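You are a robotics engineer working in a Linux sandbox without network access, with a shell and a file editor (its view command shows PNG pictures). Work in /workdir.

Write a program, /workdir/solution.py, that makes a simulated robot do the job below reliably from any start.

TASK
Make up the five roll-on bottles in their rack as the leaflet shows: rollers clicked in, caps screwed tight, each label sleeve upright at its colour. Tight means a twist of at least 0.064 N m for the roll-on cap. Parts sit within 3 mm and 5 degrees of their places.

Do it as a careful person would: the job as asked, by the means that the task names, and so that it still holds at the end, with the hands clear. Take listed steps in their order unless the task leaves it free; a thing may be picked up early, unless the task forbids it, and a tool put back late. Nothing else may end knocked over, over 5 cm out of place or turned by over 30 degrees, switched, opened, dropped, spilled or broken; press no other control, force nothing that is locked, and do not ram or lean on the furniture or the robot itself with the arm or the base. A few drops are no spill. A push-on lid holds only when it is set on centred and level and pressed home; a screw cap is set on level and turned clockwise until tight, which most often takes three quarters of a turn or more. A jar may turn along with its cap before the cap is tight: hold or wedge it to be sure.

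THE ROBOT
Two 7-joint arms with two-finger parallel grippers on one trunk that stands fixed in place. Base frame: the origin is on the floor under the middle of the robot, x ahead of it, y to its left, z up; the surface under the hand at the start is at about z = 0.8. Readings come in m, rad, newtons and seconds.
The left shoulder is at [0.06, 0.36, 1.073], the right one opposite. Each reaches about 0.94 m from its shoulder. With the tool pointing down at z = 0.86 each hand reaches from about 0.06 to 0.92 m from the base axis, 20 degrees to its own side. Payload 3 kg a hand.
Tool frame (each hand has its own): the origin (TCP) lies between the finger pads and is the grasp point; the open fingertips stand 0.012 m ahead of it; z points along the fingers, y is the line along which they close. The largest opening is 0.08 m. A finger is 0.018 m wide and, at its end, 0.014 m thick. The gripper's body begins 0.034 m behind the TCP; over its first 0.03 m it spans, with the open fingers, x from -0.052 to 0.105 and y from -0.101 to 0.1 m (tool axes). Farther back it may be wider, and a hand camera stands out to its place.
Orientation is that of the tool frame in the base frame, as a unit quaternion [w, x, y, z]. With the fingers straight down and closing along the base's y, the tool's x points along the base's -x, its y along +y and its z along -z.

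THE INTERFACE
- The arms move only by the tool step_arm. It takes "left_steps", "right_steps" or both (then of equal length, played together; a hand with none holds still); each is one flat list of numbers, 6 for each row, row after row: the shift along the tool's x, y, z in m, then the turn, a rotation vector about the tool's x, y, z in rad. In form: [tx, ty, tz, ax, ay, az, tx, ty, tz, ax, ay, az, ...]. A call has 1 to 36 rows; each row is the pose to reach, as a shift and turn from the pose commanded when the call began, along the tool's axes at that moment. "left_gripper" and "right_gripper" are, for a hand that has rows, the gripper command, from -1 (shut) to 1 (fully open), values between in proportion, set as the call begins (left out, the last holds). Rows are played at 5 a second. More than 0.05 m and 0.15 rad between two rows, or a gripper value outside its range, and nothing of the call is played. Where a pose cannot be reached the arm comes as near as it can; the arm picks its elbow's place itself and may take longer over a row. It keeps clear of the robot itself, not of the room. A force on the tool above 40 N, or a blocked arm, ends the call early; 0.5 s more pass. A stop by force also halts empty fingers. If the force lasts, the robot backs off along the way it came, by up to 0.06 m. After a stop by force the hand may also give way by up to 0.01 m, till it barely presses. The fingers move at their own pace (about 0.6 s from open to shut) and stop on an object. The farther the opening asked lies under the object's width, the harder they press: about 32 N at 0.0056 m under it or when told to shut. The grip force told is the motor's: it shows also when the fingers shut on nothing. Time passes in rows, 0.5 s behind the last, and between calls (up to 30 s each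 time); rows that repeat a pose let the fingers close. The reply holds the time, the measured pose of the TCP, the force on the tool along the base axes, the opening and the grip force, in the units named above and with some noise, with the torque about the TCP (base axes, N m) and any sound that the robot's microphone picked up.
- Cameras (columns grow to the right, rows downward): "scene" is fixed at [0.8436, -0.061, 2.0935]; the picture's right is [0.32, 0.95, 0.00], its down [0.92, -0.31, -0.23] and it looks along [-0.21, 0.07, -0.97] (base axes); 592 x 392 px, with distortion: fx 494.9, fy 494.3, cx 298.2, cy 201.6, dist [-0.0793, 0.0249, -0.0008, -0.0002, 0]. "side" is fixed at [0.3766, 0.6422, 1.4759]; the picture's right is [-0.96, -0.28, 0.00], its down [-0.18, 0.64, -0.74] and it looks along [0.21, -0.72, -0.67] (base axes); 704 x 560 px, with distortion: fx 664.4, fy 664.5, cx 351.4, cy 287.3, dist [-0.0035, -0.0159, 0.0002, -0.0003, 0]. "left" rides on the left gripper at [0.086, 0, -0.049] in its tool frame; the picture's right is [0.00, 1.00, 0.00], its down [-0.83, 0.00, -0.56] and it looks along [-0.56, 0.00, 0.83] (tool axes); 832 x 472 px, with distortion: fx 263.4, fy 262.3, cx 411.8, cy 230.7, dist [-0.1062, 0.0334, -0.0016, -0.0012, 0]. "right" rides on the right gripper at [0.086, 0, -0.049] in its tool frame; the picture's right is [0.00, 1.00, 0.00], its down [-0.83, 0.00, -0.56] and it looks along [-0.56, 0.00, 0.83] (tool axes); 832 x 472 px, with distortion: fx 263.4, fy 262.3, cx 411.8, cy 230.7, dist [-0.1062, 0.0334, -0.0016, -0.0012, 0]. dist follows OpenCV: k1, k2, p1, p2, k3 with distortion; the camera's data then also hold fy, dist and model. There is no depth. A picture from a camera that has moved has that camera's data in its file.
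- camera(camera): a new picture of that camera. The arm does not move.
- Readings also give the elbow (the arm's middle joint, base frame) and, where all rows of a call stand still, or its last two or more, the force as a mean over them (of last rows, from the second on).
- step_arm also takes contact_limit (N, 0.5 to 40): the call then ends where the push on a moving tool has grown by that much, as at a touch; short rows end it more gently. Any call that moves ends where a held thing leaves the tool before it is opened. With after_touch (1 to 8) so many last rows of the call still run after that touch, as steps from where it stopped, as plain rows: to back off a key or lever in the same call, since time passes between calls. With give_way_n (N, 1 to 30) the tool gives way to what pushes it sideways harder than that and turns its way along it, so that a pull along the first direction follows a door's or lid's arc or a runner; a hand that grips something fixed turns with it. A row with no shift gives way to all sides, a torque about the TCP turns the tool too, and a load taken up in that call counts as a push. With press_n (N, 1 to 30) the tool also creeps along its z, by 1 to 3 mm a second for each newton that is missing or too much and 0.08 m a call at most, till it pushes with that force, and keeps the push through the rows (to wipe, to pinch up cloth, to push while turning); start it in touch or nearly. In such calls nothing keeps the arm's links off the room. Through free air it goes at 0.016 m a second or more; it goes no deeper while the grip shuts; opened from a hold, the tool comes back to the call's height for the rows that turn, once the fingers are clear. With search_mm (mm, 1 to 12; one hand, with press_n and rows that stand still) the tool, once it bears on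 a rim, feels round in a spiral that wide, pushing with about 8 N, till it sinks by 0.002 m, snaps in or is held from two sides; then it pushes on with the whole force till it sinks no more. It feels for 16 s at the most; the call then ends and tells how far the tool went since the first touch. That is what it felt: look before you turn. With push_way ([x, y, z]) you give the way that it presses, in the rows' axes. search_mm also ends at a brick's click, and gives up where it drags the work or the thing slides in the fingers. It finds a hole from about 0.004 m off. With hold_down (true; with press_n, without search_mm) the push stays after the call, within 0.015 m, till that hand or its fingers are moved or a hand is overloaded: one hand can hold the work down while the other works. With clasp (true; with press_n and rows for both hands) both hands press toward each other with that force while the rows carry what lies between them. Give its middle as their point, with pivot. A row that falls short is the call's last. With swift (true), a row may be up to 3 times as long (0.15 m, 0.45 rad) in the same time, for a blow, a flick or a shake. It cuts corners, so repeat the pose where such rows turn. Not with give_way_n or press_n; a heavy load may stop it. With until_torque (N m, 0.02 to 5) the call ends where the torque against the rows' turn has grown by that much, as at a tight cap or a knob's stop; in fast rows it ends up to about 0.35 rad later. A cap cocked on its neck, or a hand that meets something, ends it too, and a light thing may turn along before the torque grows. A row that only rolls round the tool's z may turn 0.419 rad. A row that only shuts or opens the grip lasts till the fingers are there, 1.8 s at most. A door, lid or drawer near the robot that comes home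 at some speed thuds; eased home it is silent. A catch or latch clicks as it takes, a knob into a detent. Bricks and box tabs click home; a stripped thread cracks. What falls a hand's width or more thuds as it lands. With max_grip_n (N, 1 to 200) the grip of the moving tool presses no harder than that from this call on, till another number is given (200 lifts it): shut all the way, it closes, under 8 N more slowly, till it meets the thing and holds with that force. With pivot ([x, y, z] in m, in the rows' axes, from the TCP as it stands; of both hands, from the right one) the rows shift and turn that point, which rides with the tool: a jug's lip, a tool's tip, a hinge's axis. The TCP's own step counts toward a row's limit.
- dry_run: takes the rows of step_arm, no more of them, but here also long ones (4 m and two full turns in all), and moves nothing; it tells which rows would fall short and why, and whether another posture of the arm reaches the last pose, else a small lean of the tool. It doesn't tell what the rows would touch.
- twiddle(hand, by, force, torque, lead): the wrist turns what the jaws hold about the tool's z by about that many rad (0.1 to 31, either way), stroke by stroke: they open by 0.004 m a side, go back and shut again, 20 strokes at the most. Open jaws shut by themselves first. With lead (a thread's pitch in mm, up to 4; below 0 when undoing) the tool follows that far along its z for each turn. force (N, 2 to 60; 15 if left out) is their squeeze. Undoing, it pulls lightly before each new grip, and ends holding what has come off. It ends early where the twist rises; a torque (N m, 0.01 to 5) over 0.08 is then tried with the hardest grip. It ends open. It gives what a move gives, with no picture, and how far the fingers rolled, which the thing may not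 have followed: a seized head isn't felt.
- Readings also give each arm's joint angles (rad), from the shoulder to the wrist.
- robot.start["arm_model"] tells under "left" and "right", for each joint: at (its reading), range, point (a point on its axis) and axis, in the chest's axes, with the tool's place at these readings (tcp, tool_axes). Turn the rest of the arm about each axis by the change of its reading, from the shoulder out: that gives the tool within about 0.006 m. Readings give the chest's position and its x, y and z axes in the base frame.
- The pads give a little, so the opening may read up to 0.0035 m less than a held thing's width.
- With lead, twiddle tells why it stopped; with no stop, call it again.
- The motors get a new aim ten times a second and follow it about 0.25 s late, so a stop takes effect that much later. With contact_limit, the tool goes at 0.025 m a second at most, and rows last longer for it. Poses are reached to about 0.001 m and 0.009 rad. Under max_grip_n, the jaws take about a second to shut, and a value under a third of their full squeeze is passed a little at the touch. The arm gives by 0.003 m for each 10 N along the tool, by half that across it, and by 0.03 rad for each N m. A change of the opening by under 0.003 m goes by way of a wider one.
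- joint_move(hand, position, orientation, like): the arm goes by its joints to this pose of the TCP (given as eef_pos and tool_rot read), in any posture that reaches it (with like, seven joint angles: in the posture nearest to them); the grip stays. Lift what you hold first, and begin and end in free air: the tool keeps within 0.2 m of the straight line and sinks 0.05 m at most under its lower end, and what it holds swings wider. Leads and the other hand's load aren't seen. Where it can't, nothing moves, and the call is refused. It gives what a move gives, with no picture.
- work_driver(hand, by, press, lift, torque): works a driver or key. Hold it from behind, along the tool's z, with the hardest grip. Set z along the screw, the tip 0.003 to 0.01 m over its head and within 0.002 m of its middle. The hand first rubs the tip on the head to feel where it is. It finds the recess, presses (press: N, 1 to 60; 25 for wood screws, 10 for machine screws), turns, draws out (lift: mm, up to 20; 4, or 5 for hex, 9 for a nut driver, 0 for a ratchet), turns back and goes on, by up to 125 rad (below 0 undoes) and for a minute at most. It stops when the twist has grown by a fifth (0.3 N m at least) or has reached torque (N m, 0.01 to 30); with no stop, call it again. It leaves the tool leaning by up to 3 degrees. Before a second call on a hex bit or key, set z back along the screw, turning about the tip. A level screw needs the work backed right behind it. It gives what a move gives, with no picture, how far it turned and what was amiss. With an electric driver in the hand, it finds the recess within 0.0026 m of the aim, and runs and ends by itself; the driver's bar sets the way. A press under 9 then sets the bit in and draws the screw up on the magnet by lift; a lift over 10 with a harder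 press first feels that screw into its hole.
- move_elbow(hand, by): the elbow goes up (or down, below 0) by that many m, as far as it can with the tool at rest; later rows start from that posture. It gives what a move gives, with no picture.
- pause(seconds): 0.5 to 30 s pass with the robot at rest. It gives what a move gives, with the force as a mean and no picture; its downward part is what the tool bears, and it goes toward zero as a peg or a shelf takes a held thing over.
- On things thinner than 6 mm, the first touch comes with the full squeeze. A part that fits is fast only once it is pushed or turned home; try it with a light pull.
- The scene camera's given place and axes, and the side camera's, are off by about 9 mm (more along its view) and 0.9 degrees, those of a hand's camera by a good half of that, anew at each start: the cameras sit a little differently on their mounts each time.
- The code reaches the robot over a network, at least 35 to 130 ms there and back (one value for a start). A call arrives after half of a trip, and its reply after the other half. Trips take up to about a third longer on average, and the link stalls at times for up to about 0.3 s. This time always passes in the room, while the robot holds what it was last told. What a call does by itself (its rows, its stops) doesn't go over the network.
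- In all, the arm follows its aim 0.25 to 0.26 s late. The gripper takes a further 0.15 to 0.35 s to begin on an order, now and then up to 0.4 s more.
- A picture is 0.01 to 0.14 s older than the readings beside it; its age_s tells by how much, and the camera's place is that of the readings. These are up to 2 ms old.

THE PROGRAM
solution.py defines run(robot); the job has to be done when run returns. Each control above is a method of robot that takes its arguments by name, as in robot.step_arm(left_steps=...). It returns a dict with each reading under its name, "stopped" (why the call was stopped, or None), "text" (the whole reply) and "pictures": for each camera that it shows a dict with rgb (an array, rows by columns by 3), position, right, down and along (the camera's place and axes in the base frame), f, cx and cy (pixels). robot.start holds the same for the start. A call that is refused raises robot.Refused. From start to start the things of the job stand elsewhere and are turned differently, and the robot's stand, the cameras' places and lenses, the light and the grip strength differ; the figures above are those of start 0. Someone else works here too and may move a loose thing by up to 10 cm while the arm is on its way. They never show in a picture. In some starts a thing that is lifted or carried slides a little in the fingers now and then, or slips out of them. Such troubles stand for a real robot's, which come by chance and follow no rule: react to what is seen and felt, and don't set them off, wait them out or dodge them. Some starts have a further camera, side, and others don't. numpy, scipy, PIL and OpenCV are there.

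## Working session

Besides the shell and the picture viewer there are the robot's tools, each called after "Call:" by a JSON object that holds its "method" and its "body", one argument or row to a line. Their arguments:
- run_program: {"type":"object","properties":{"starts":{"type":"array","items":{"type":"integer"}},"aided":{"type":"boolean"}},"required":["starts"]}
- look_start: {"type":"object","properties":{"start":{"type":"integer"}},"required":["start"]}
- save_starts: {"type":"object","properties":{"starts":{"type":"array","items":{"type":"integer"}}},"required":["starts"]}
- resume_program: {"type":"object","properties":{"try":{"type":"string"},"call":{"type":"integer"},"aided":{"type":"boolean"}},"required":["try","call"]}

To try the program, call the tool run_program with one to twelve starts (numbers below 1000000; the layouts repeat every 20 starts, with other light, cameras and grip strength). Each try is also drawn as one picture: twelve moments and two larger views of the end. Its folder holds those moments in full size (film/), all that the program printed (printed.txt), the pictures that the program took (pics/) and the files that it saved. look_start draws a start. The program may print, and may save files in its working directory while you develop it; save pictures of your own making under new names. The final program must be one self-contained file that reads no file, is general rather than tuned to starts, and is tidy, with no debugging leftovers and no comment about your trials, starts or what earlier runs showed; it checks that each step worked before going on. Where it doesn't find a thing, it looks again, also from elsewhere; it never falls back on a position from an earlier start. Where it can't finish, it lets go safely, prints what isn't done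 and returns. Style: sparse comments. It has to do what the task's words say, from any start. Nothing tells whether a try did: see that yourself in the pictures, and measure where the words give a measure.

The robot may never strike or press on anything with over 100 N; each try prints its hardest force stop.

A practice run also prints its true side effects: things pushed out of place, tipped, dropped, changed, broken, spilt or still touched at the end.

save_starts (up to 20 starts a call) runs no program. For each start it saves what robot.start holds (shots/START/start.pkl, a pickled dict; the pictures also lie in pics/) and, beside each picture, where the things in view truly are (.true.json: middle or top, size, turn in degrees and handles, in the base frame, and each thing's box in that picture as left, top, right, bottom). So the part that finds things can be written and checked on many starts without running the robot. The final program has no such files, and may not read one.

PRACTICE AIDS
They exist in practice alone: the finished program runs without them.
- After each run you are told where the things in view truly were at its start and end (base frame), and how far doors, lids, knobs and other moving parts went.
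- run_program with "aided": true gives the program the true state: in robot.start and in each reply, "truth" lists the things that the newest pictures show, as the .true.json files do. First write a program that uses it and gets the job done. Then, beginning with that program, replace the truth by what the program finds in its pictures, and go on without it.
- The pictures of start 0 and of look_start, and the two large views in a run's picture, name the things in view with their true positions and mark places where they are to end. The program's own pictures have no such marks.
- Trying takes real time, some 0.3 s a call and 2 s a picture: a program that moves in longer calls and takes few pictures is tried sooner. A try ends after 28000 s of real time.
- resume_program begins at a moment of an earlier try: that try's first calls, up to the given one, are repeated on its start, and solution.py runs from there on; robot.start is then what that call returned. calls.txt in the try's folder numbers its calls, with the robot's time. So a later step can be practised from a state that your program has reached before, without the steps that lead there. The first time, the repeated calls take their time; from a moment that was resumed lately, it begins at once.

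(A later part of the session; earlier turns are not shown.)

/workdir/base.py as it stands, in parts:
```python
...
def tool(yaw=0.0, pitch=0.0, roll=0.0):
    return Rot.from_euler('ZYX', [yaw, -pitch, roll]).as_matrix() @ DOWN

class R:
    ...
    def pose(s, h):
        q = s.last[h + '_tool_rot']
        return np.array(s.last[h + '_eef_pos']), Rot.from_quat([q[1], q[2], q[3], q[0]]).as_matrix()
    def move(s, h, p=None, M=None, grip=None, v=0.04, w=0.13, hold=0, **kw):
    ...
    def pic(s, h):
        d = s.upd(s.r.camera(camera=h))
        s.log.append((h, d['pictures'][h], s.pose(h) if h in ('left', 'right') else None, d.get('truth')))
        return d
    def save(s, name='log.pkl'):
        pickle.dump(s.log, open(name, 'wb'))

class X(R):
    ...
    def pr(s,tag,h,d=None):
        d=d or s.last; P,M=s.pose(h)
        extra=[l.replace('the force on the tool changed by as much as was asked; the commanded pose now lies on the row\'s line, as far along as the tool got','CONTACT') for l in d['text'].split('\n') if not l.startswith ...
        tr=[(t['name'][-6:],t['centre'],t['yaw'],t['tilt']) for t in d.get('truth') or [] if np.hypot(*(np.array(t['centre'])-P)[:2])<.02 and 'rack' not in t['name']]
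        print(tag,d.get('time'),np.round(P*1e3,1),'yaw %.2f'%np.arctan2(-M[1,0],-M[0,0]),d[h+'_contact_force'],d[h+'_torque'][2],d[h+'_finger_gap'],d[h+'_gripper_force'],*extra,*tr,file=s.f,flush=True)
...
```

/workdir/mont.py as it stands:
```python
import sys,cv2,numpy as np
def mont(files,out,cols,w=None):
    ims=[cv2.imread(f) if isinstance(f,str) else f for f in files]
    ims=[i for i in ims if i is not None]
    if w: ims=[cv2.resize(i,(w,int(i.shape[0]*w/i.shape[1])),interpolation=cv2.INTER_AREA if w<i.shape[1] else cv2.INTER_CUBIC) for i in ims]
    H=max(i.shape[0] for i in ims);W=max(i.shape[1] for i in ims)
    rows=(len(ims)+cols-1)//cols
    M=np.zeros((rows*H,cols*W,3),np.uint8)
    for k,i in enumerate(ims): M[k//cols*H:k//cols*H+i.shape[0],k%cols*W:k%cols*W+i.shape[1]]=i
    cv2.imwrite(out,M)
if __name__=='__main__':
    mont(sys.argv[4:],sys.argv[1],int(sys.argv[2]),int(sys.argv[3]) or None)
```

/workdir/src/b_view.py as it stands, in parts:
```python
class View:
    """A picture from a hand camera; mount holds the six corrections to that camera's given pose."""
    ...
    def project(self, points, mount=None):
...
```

View /workdir/tmp/m.png

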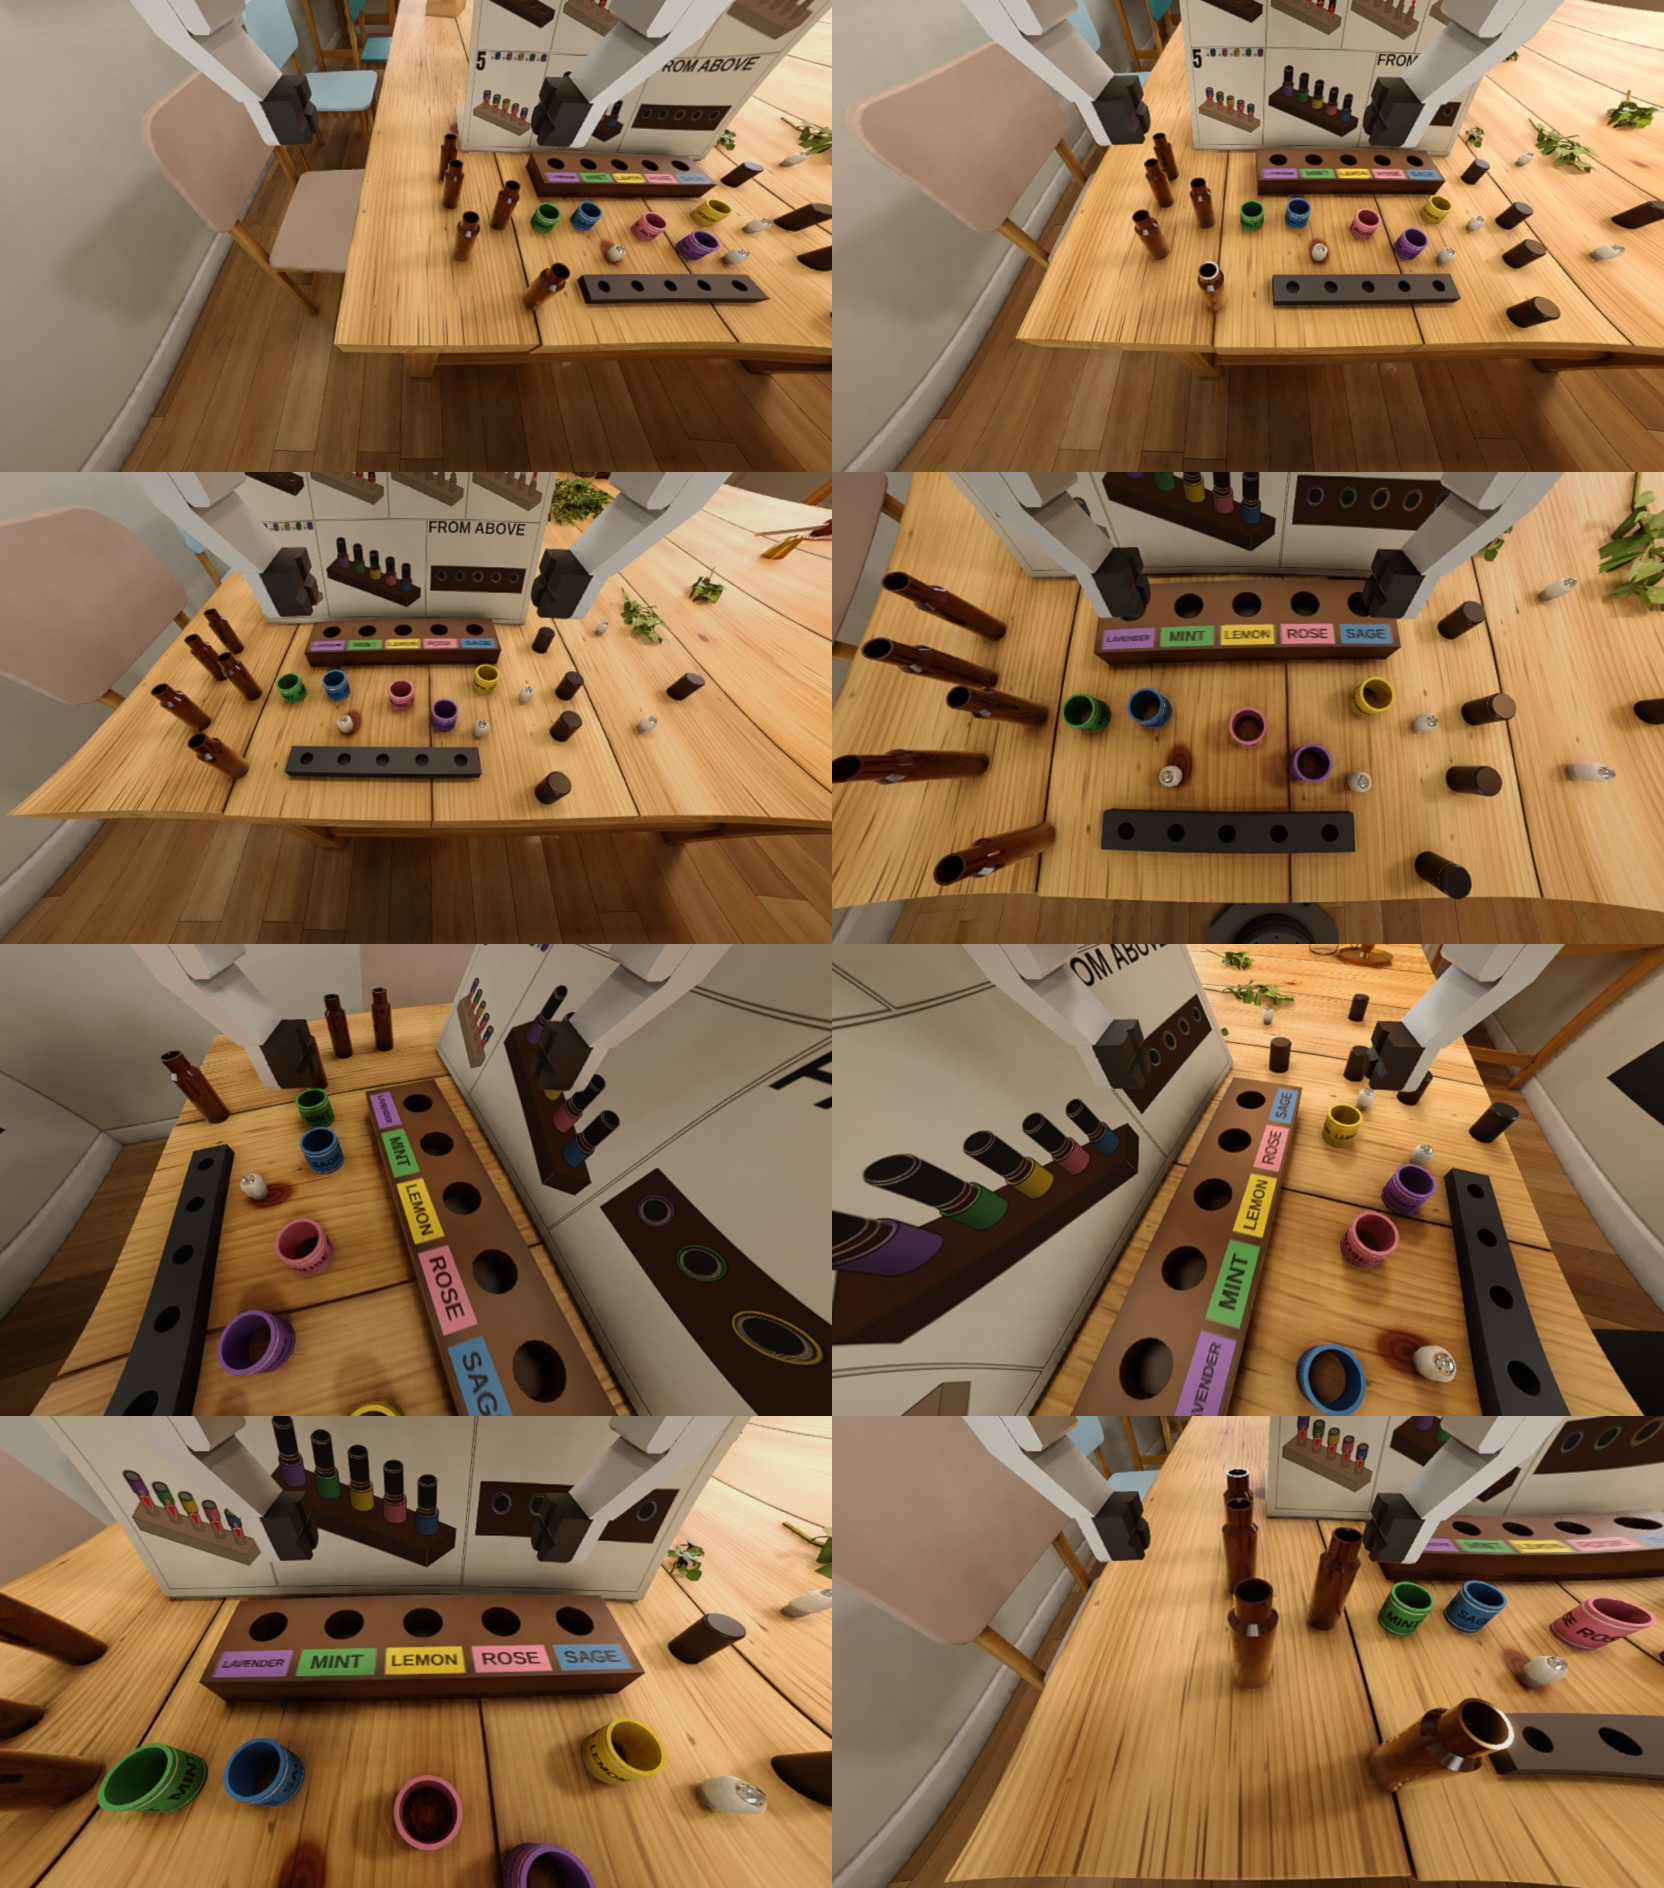

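```bash
cd /workdir && cat > layouts.py <<'E'
import json,glob,numpy as np
def layout(k):
    T={}
    for f in glob.glob(f'shots/{k%20}/pics/*.true.json'):
        for t in json.load(open(f))['things']: T[(t['name'],tuple(t['centre']))]=t
    return list(T.values())
if __name__=='__main__':
    import cv2
    from mont import mont
    ims=[]
    for k in range(20):
        im=np.full((270,520,3),255,np.uint8); s=500
        P=lambda p:(int((.55-p[1])*s),int((.95-p[0])*s))
        for y in (.36,-.36): cv2.circle(im,P((.06,y)),int(.785*s),(200,200,200))
        T=layout(k)
        for t in T:
            n=t['name'];c=t['centre']
            if 'rack' in n:
                a=np.radians(t['yaw']);R=np.array([[np.cos(a),-np.sin(a)],[np.sin(a),np.cos(a)]])
                cv2.polylines(im,[np.array([P(c[:2]+R@[x*.13,y*.033]) for x,y in((1,1),(1,-1),(-1,-1),(-1,1))])],True,(0,0,0))
                for h in range(5): cv2.circle(im,P(c[:2]+R@[(h-2)*.05,.008]),6,(0,0,0))
            elif n.endswith('bottle'): cv2.circle(im,P(c),6,(0,100,220),-1)
            elif n.endswith('cap'): cv2.circle(im,P(c),6,(0,0,0),-1)
            elif n.endswith('insert'): cv2.circle(im,P(c),4,(150,150,150),-1)
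            elif 'sleeve' in n: cv2.circle(im,P(c),7,{'pu':(200,0,150),'gr':(0,180,0),'ye':(0,210,230),'pi':(170,130,255),'bl':(255,100,0)}[n[:2]],2)
            else: print(k,n,c)
        cv2.putText(im,f'{k} n={len(T)}',(5,20),0,.6,(0,0,255)); cv2.rectangle(im,(0,0),(519,269),(0,0,0))
        ims.append(im)
    mont(ims,'tmp/lay.png',4)
E
python layouts.py
```

```text
(no output)
```

View /workdir/tmp/lay.png

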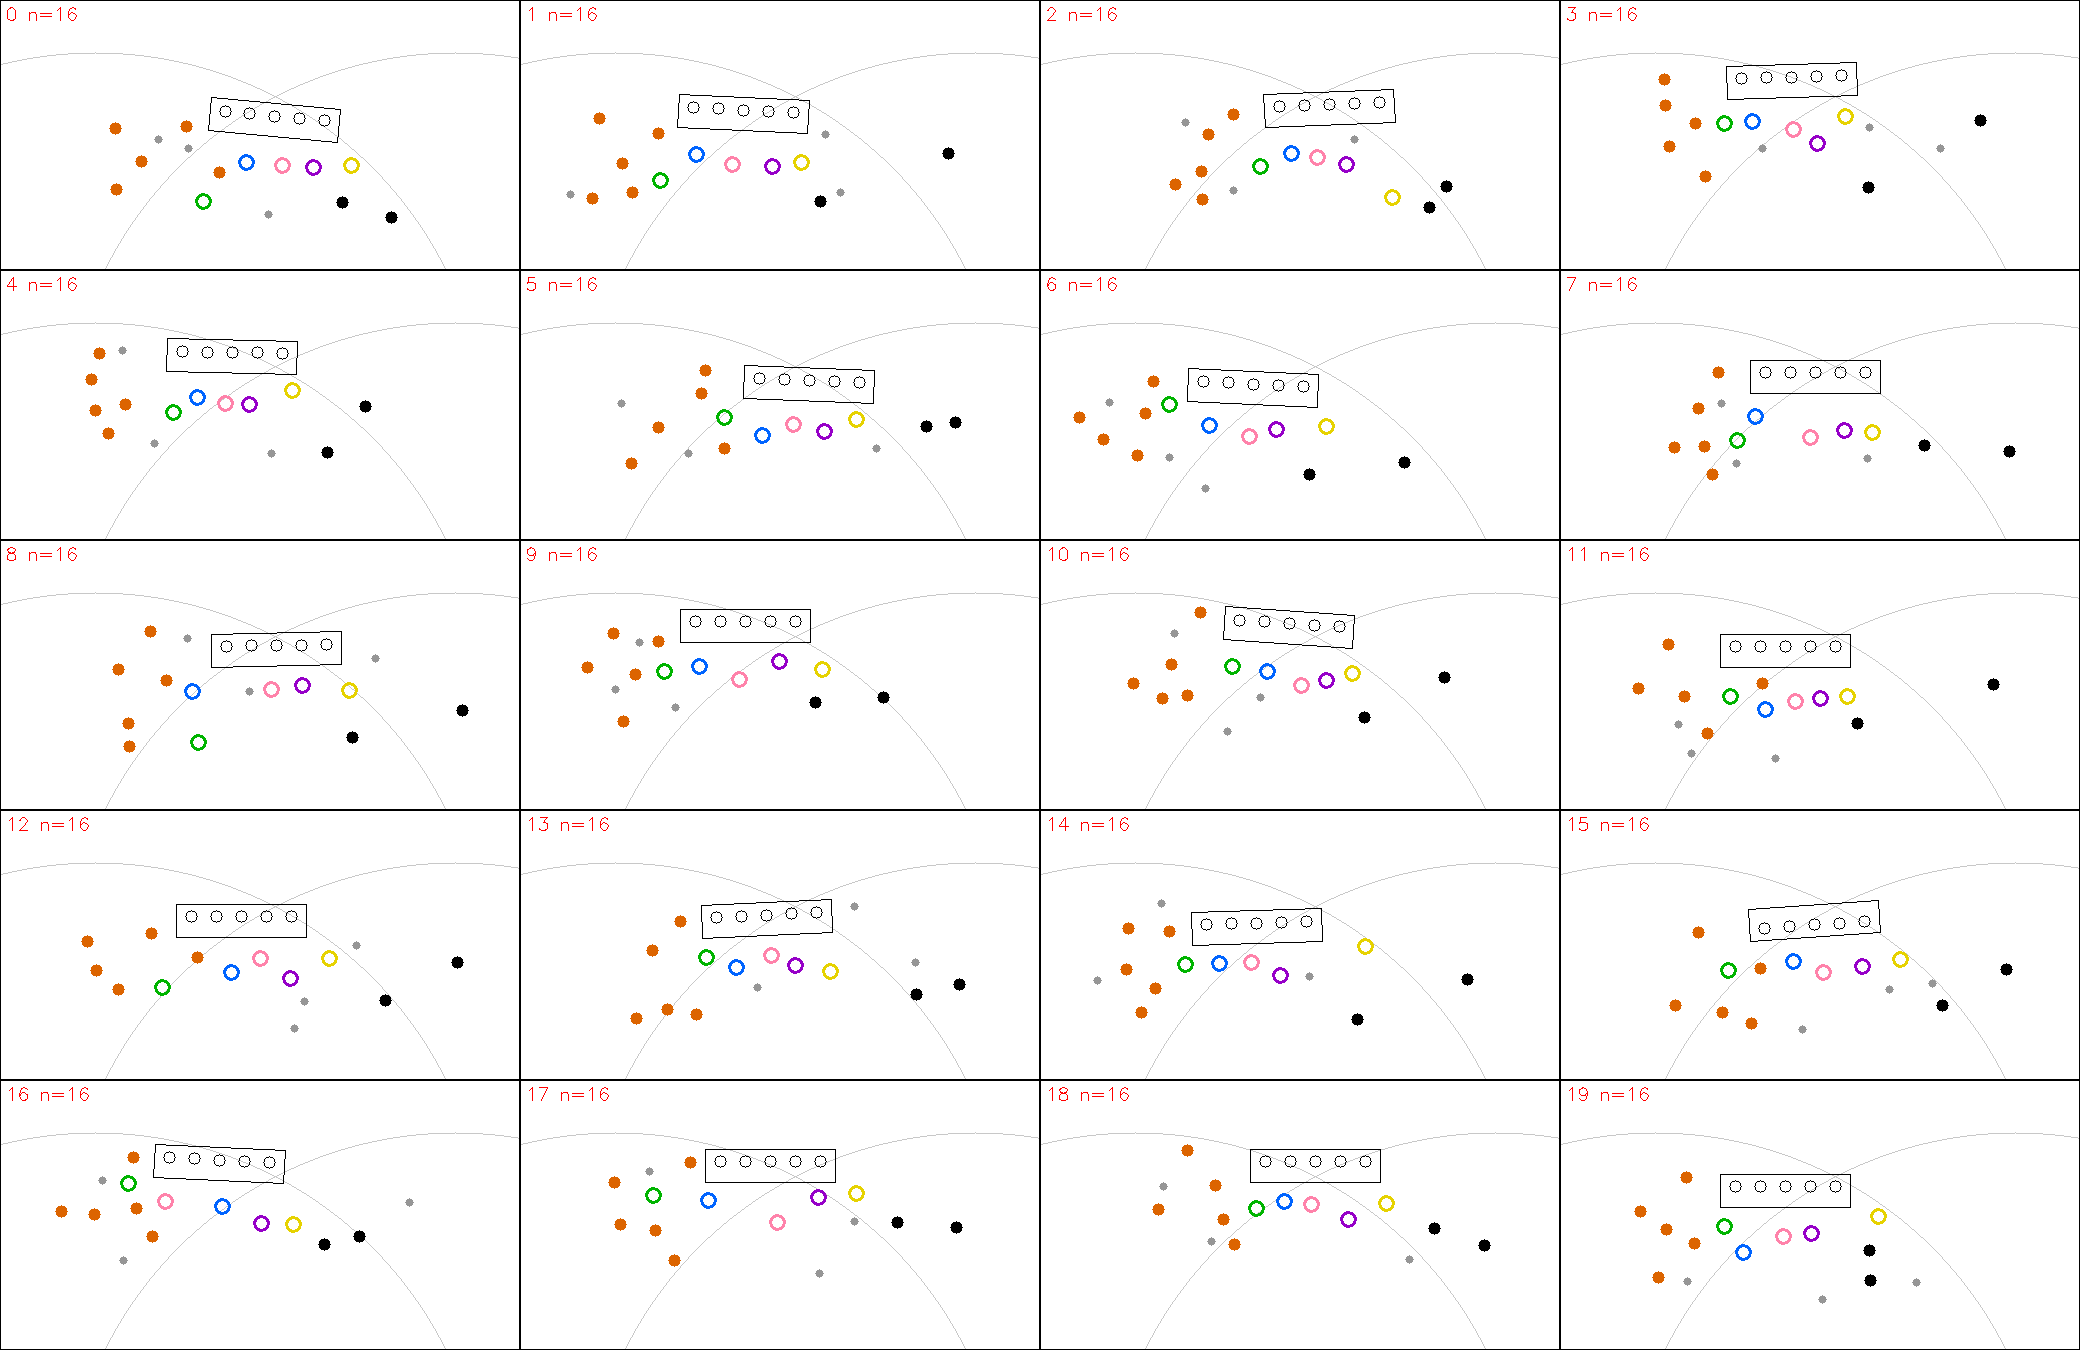

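```bash
cd /workdir && python -c "
import pickle,numpy as np
s=pickle.load(open('shots/0/start.pkl','rb'))
print([k for k in s])
m=s['arm_model']['left']
print(m)
for k in (0,1,5,9): 
    s=pickle.load(open(f'shots/{k}/start.pkl','rb')); print(s['chest position'],s['arm_model']['left']['joints'][1]['point'] if 'joints' in s['arm_model']['left'] else '', s['left_eef_pos'],s['right_eef_pos'])
"
cat > /tmp/s.py <<'E'
def run(robot):
    r = X(robot)
    r.move('right',[.45,-.3,1.15]); 
    r.move('left',[.55,.12,1.15],tool(0),grip=.036)
    # right camera looks along +y
    A=np.array([[0, 1, 0], [-0.8269, 0, -0.5624], [-0.5624, 0, 0.8269]]).T
    M=tool(np.pi/2,np.pi/2-np.arcsin(.5624))
    print(M@A)
    p=np.array([.55,-.16,1.19])-M@np.array([.086,0,-.049])
    r.move('right',p,M,hold=2); r.pr('a','right')
    for yaw,g in ((0,.036),(-np.pi/2,.036),(-np.pi/2,.08),(-np.pi/4,.036)):
        r.move('left',[.55,.12,1.15],tool(yaw),grip=g,hold=4); r.pic('right'); r.log[-1]+=(r.pose('left'),)
    r.move('left',[.55,.12,1.19],tool(-np.pi/2,np.pi/2),grip=.036,hold=4); r.pic('right'); r.log[-1]+=(r.pose('left'),)
    d=robot.dry_run(left_steps=[0,0,.2,0,0,0,0,0,.9,0,0,0]); print({k:v for k,v in d.items()})
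    d=robot.dry_run(left_steps=[0,0,-.02,0,0,0]); print({k:v for k,v in d.items()})
    r.save()
E
cat base.py /tmp/s.py > solution.py
```

```text
['stopped', 'text', 'time', 'left_eef_pos', 'left_tool_rot', 'left_contact_force', 'left_torque', 'left_finger_gap', 'left_gripper_force', 'left_joint angles', 'left_elbow', 'right_eef_pos', 'right_tool_rot', 'right_contact_force', 'right_torque', 'right_finger_gap', 'right_gripper_force', 'right_joint angles', 'right_elbow', 'chest position', 'chest axes', 'pictures', 'arm_model']
{'at': [0.31398, 0.10193, 0.08168, 1.82143, -0.00873, 1.21859, 0.39828], 'range': [[-2.86234, 2.86234], [-1.72788, 1.72788], [-2.86234, 2.86234], [0.10472, 3.03687], [-2.86234, 2.86234], [-0.57596, 3.12414], [-3.64774, 2.07694]], 'point': [[0.06, 0.36, 0.0], [0.06, 0.36, 0.0], [0.0906, 0.3501, 0.3144], [0.1663, 0.3184, 0.306], [0.5251, 0.1683, 0.2509], [0.5251, 0.1683, 0.2509], [0.6062, 0.1341, 0.1439]], 'axis': [[0.0, 0.0, -1.0], [0.3088, 0.9511, 0.0], [-0.0968, 0.0314, -0.9948], [0.385, 0.9229, -0.0083], [-0.8651, 0.364, 0.345], [0.3878, 0.9217, -0.0001], [0.0, 0.0001, 1.0]], 'slides': [False, False, False, False, False, False, False], 'tcp': [0.6062, 0.1341, 0.0439], 'tool_axes': [[-1.0, 0.0, 0.0], [0.0, 1.0, -0.0001], [0.0, -0.0001, -1.0]]}
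[0.0001, 0.0001, 1.073]  [0.6063, 0.1341, 1.1168] [0.4908, -0.2624, 1.096]
[0.0, -0.0001, 1.0731]  [0.6143, 0.3329, 1.1172] [0.49, -0.218, 1.0794]
[0.0001, -0.0002, 1.0729]  [0.6511, 0.2194, 1.1439] [0.4785, -0.232, 1.1464]
[-0.0001, 0.0001, 1.073]  [0.5614, 0.3196, 1.1256] [0.5033, -0.1397, 1.0677]
```

Call:
{"method": "run_program", "body": {
  "starts": [0],
  "aided": true
}}

```text
start 0: the program ran to its end; ended at 21 s after 15 calls; force stops 0; side effects: none; picture: runs/014_start0/film.png
truly, at the start (base frame, m): bottle rack middle [0.71, 0.001, 0.814], turned -95.0 degrees; roll-on bottle middle [0.606, 0.111, 0.834], turned 7.0 degrees; purple label sleeve middle [0.614, -0.076, 0.813], turned -91.0 degrees; roll-on bottle middle [0.572, 0.317, 0.834], turned -3.0 degrees; green label sleeve middle [0.546, 0.143, 0.813], turned 60.0 degrees; roll-on bottle middle [0.697, 0.177, 0.834], turned -48.0 degrees; yellow label sleeve middle [0.618, -0.152, 0.813], turned -88.0 degrees; roll-on bottle middle [0.626, 0.267, 0.834], turned -54.0 degrees; pink label sleeve middle [0.618, -0.014, 0.813], turned -83.0 degrees; roll-on bottle middle [0.694, 0.32, 0.834], turned 174.0 degrees; blue label sleeve middle [0.625, 0.058, 0.813], turned -81.0 degrees; roller insert middle [0.521, 0.013, 0.812], turned -92.0 degrees; roll-on cap middle [0.545, -0.134, 0.816], turned -62.0 degrees; roller insert middle [0.671, 0.233, 0.812], turned -124.0 degrees; roll-on cap middle [0.514, -0.233, 0.816], turned 37.0 degrees; roller insert middle [0.652, 0.174, 0.812], turned -43.0 degrees
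truly, at the end (base frame, m): bottle rack middle [0.71, 0.001, 0.814], turned -95.0 degrees; roll-on bottle middle [0.606, 0.111, 0.834], turned 7.0 degrees; purple label sleeve middle [0.614, -0.076, 0.813], turned -91.0 degrees; roll-on bottle middle [0.572, 0.317, 0.834], turned -3.0 degrees; green label sleeve middle [0.546, 0.143, 0.813], turned 60.0 degrees; roll-on bottle middle [0.697, 0.177, 0.834], turned -48.0 degrees; yellow label sleeve middle [0.618, -0.152, 0.813], turned -88.0 degrees; roll-on bottle middle [0.626, 0.267, 0.834], turned -54.0 degrees; pink label sleeve middle [0.618, -0.014, 0.813], turned -83.0 degrees; roll-on bottle middle [0.694, 0.32, 0.834], turned 174.0 degrees; blue label sleeve middle [0.625, 0.058, 0.813], turned -81.0 degrees; roller insert middle [0.521, 0.013, 0.812], turned -92.0 degrees; roll-on cap middle [0.545, -0.134, 0.816], turned -62.0 degrees; roller insert middle [0.671, 0.233, 0.812], turned -124.0 degrees; roll-on cap middle [0.514, -0.233, 0.816], turned 37.0 degrees; roller insert middle [0.652, 0.174, 0.812], turned -43.0 degrees
': -43.0, 'tilt': 0, 'foot_top_z': [0.8, 0.824]}], 'pictures': {}}
{'stopped': None, 'text': 'every row is in reach', 'every row is in reach': '', 'truth': [{'name': 'bottle rack', 'centre': [0.71, 0.001, 0.814], 'size': [0.26, 0.066, 0.028], 'yaw': -95.0, 'tilt': 0, 'foot_top_z': [0.8, 0.828]}, {'name': 'roll-on bottle', 'centre': [0.606, 0.111, 0.834], 'size': [0.024, 0.024, 0.068], 'yaw': 7.0, 'tilt': 0, 'foot_top_z': [0.8, 0.868]}, {'name': 'purple label sleeve', 'centre': [0.614, -0.076, 0.813], 'size': [0.029, 0.029, 0.026], 'yaw': -91.0, 'tilt': 0, 'foot_top_z': [0.8, 0.826]}, {'name': 'roll-on bottle', 'centre': [0.572, 0.317, 0.834], 'size': [0.024, 0.024, 0.068], 'yaw':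 -3.0, 'tilt': 0, 'foot_top_z': [0.8, 0.868]}, {'name': 'green label sleeve', 'centre': [0.546, 0.143, 0.813], 'size': [0.029, 0.029, 0.026], 'yaw': 60.0, 'tilt': 0, 'foot_top_z': [0.8, 0.826]}, {'name': 'roll-on bottle', 'centre': [0.697, 0.177, 0.834], 'size': [0.024, 0.024, 0.068], 'yaw': -48.0, 'tilt': 0, 'foot_top_z': [0.8, 0.868]}, {'name': 'yellow label sleeve', 'centre': [0.618, -0.152, 0.813], 'size': [0.029, 0.029, 0.026], 'yaw': -88.0, 'tilt': 0, 'foot_top_z': [0.8, 0.826]}, {'name': 'roll-on bottle', 'centre': [0.626, 0.267, 0.834], 'size': [0.024, 0.024, 0.068], 'yaw': -54.0, 'tilt': 0, 'foot_top_z': [0.8, 0.868]}, {'name': 'pink label sleeve', 'centre': [0.618, -0.014, 0.813], 'size': [0.029, 0.029, 0.026], 'yaw': -83.0, 'tilt': 0, 'foot_top_z': [0.8, 0.826]}, {'name': 'roll-on bottle', 'centre': [0.694, 0.32, 0.834], 'size': [0.024, 0.024, 0.068], 'yaw': 174.0, 'tilt': 0, 'foot_top_z': [0.8, 0.868]}, {'name': 'blue label sleeve', 'centre': [0.625, 0.058, 0.813], 'size': [0.029, 0.029, 0.026], 'yaw': -81.0, 'tilt': 0, 'foot_top_z': [0.8, 0.826]}, {'name': 'roller insert', 'centre': [0.521, 0.013, 0.812], 'size': [0.016, 0.016, 0.024], 'yaw': -92.0, 'tilt': 0, 'foot_top_z': [0.8, 0.824]}, {'name': 'roll-on cap', 'centre': [0.545, -0.134, 0.816], 'size': [0.024, 0.024, 0.032], 'yaw': -62.0, 'tilt': 0, 'foot_top_z': [0.8, 0.832]}, {'name': 'roller insert', 'centre': [0.671, 0.233, 0.812], 'size': [0.016, 0.016, 0.024], 'yaw': -124.0, 'tilt': 0, 'foot_top_z': [0.8, 0.824]}, {'name': 'roll-on cap', 'centre': [0.514, -0.233, 0.816], 'size': [0.024, 0.024, 0.032], 'yaw': 37.0, 'tilt': 0, 'foot_top_z': [0.8, 0.832]}, {'name': 'roller insert', 'centre': [0.652, 0.174, 0.812], 'size': [0.016, 0.016, 0.024], 'yaw': -43.0, 'tilt': 0, 'foot_top_z': [0.8, 0.824]}], 'pictures':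 {}}
```

```bash
cd /workdir && grep -o "'text': '[^']*'" runs/014_start0/printed.txt; grep -o "'text': \"[^\"]*\"" runs/014_start0/printed.txt; cat > /tmp/t.py <<'E'
import glob,pickle
exec(''.join(open(f).read() for f in sorted(glob.glob('src/[a-c]_*.py'))))
from mont import mont
L=pickle.load(open('runs/014_start0/log.pkl','rb'))
ims=[]
for l in L:
    v=View(l[1],np.zeros(3),np.zeros(6),.08); P,M=l[4]
    im=cv2.resize(v.rgb[...,::-1],None,fx=2,fy=2,interpolation=cv2.INTER_CUBIC)
    def line(a,b,c=(0,0,255)):
        px=(v.project(P+np.linspace(a,b,10)@M.T)*2+.5).round().astype(np.int32); cv2.polylines(im,[px],False,c,1)
    for z in (-.034,-.064):
        c=[(-.052,-.1,z),(.105,-.1,z),(.105,.1,z),(-.052,.1,z)]
        for i in range(4): line(c[i],c[i-1])
    line((-.005,0,0),(.005,0,0),(0,255,0));line((0,-.005,0),(0,.005,0),(0,255,0))
    ims.append(cv2.rotate(im[30:700,450:1200],cv2.ROTATE_180))
mont(ims,'tmp/m.png',3,600)
E
PYTHONPATH=. python /tmp/t.py
```

```text
'text': 'left hand would fall short: row 2 (row 2: the arm would meet the other arm; short by 0.57 m and 0.0 rad; no clear posture reaches the last pose from here)'
'text': 'every row is in reach'Traceback (most recent call last):
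  File "/tmp/t.py", line 2, in <module>
    exec(''.join(open(f).read() for f in sorted(glob.glob('src/[a-c]_*.py'))))
    ~~~~^^^^^^^^^^^^^^^^^^^^^^^^^^^^^^^^^^^^^^^^^^^^^^^^^^^^^^^^^^^^^^^^^^^^^^
  File "<string>", line 4, in <module>
ModuleNotFoundError: No module named 'cv2'
```

View /workdir/tmp/m.png

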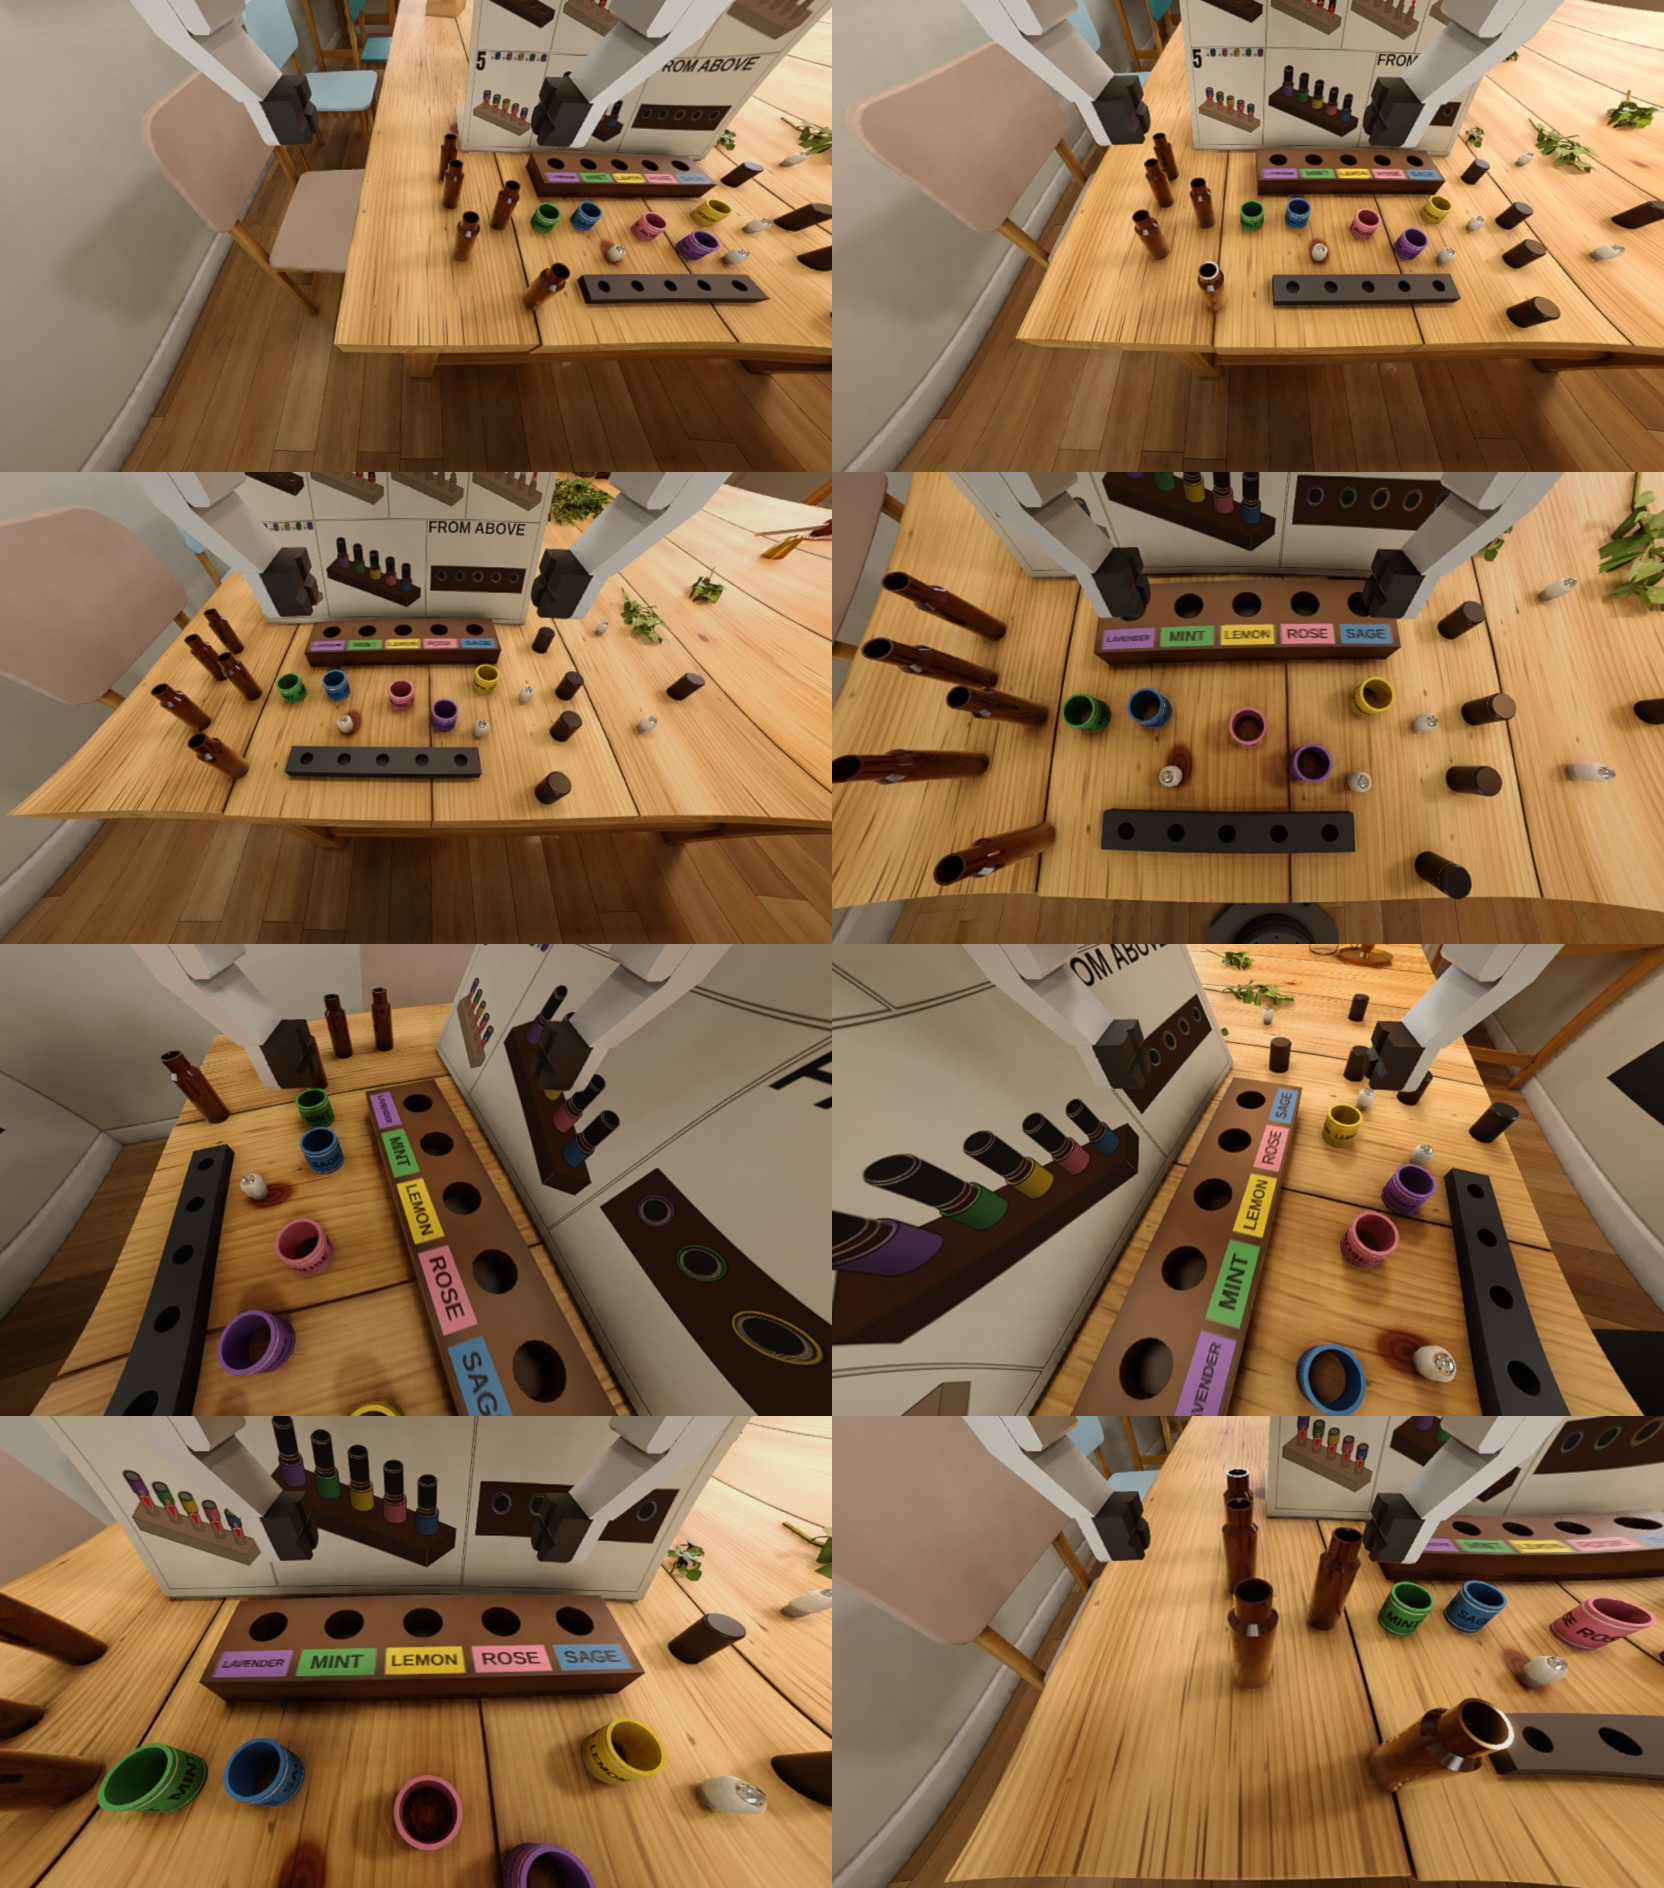

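```bash
cd /workdir && python - < /tmp/t.py && echo ok
```

```text
ok
```

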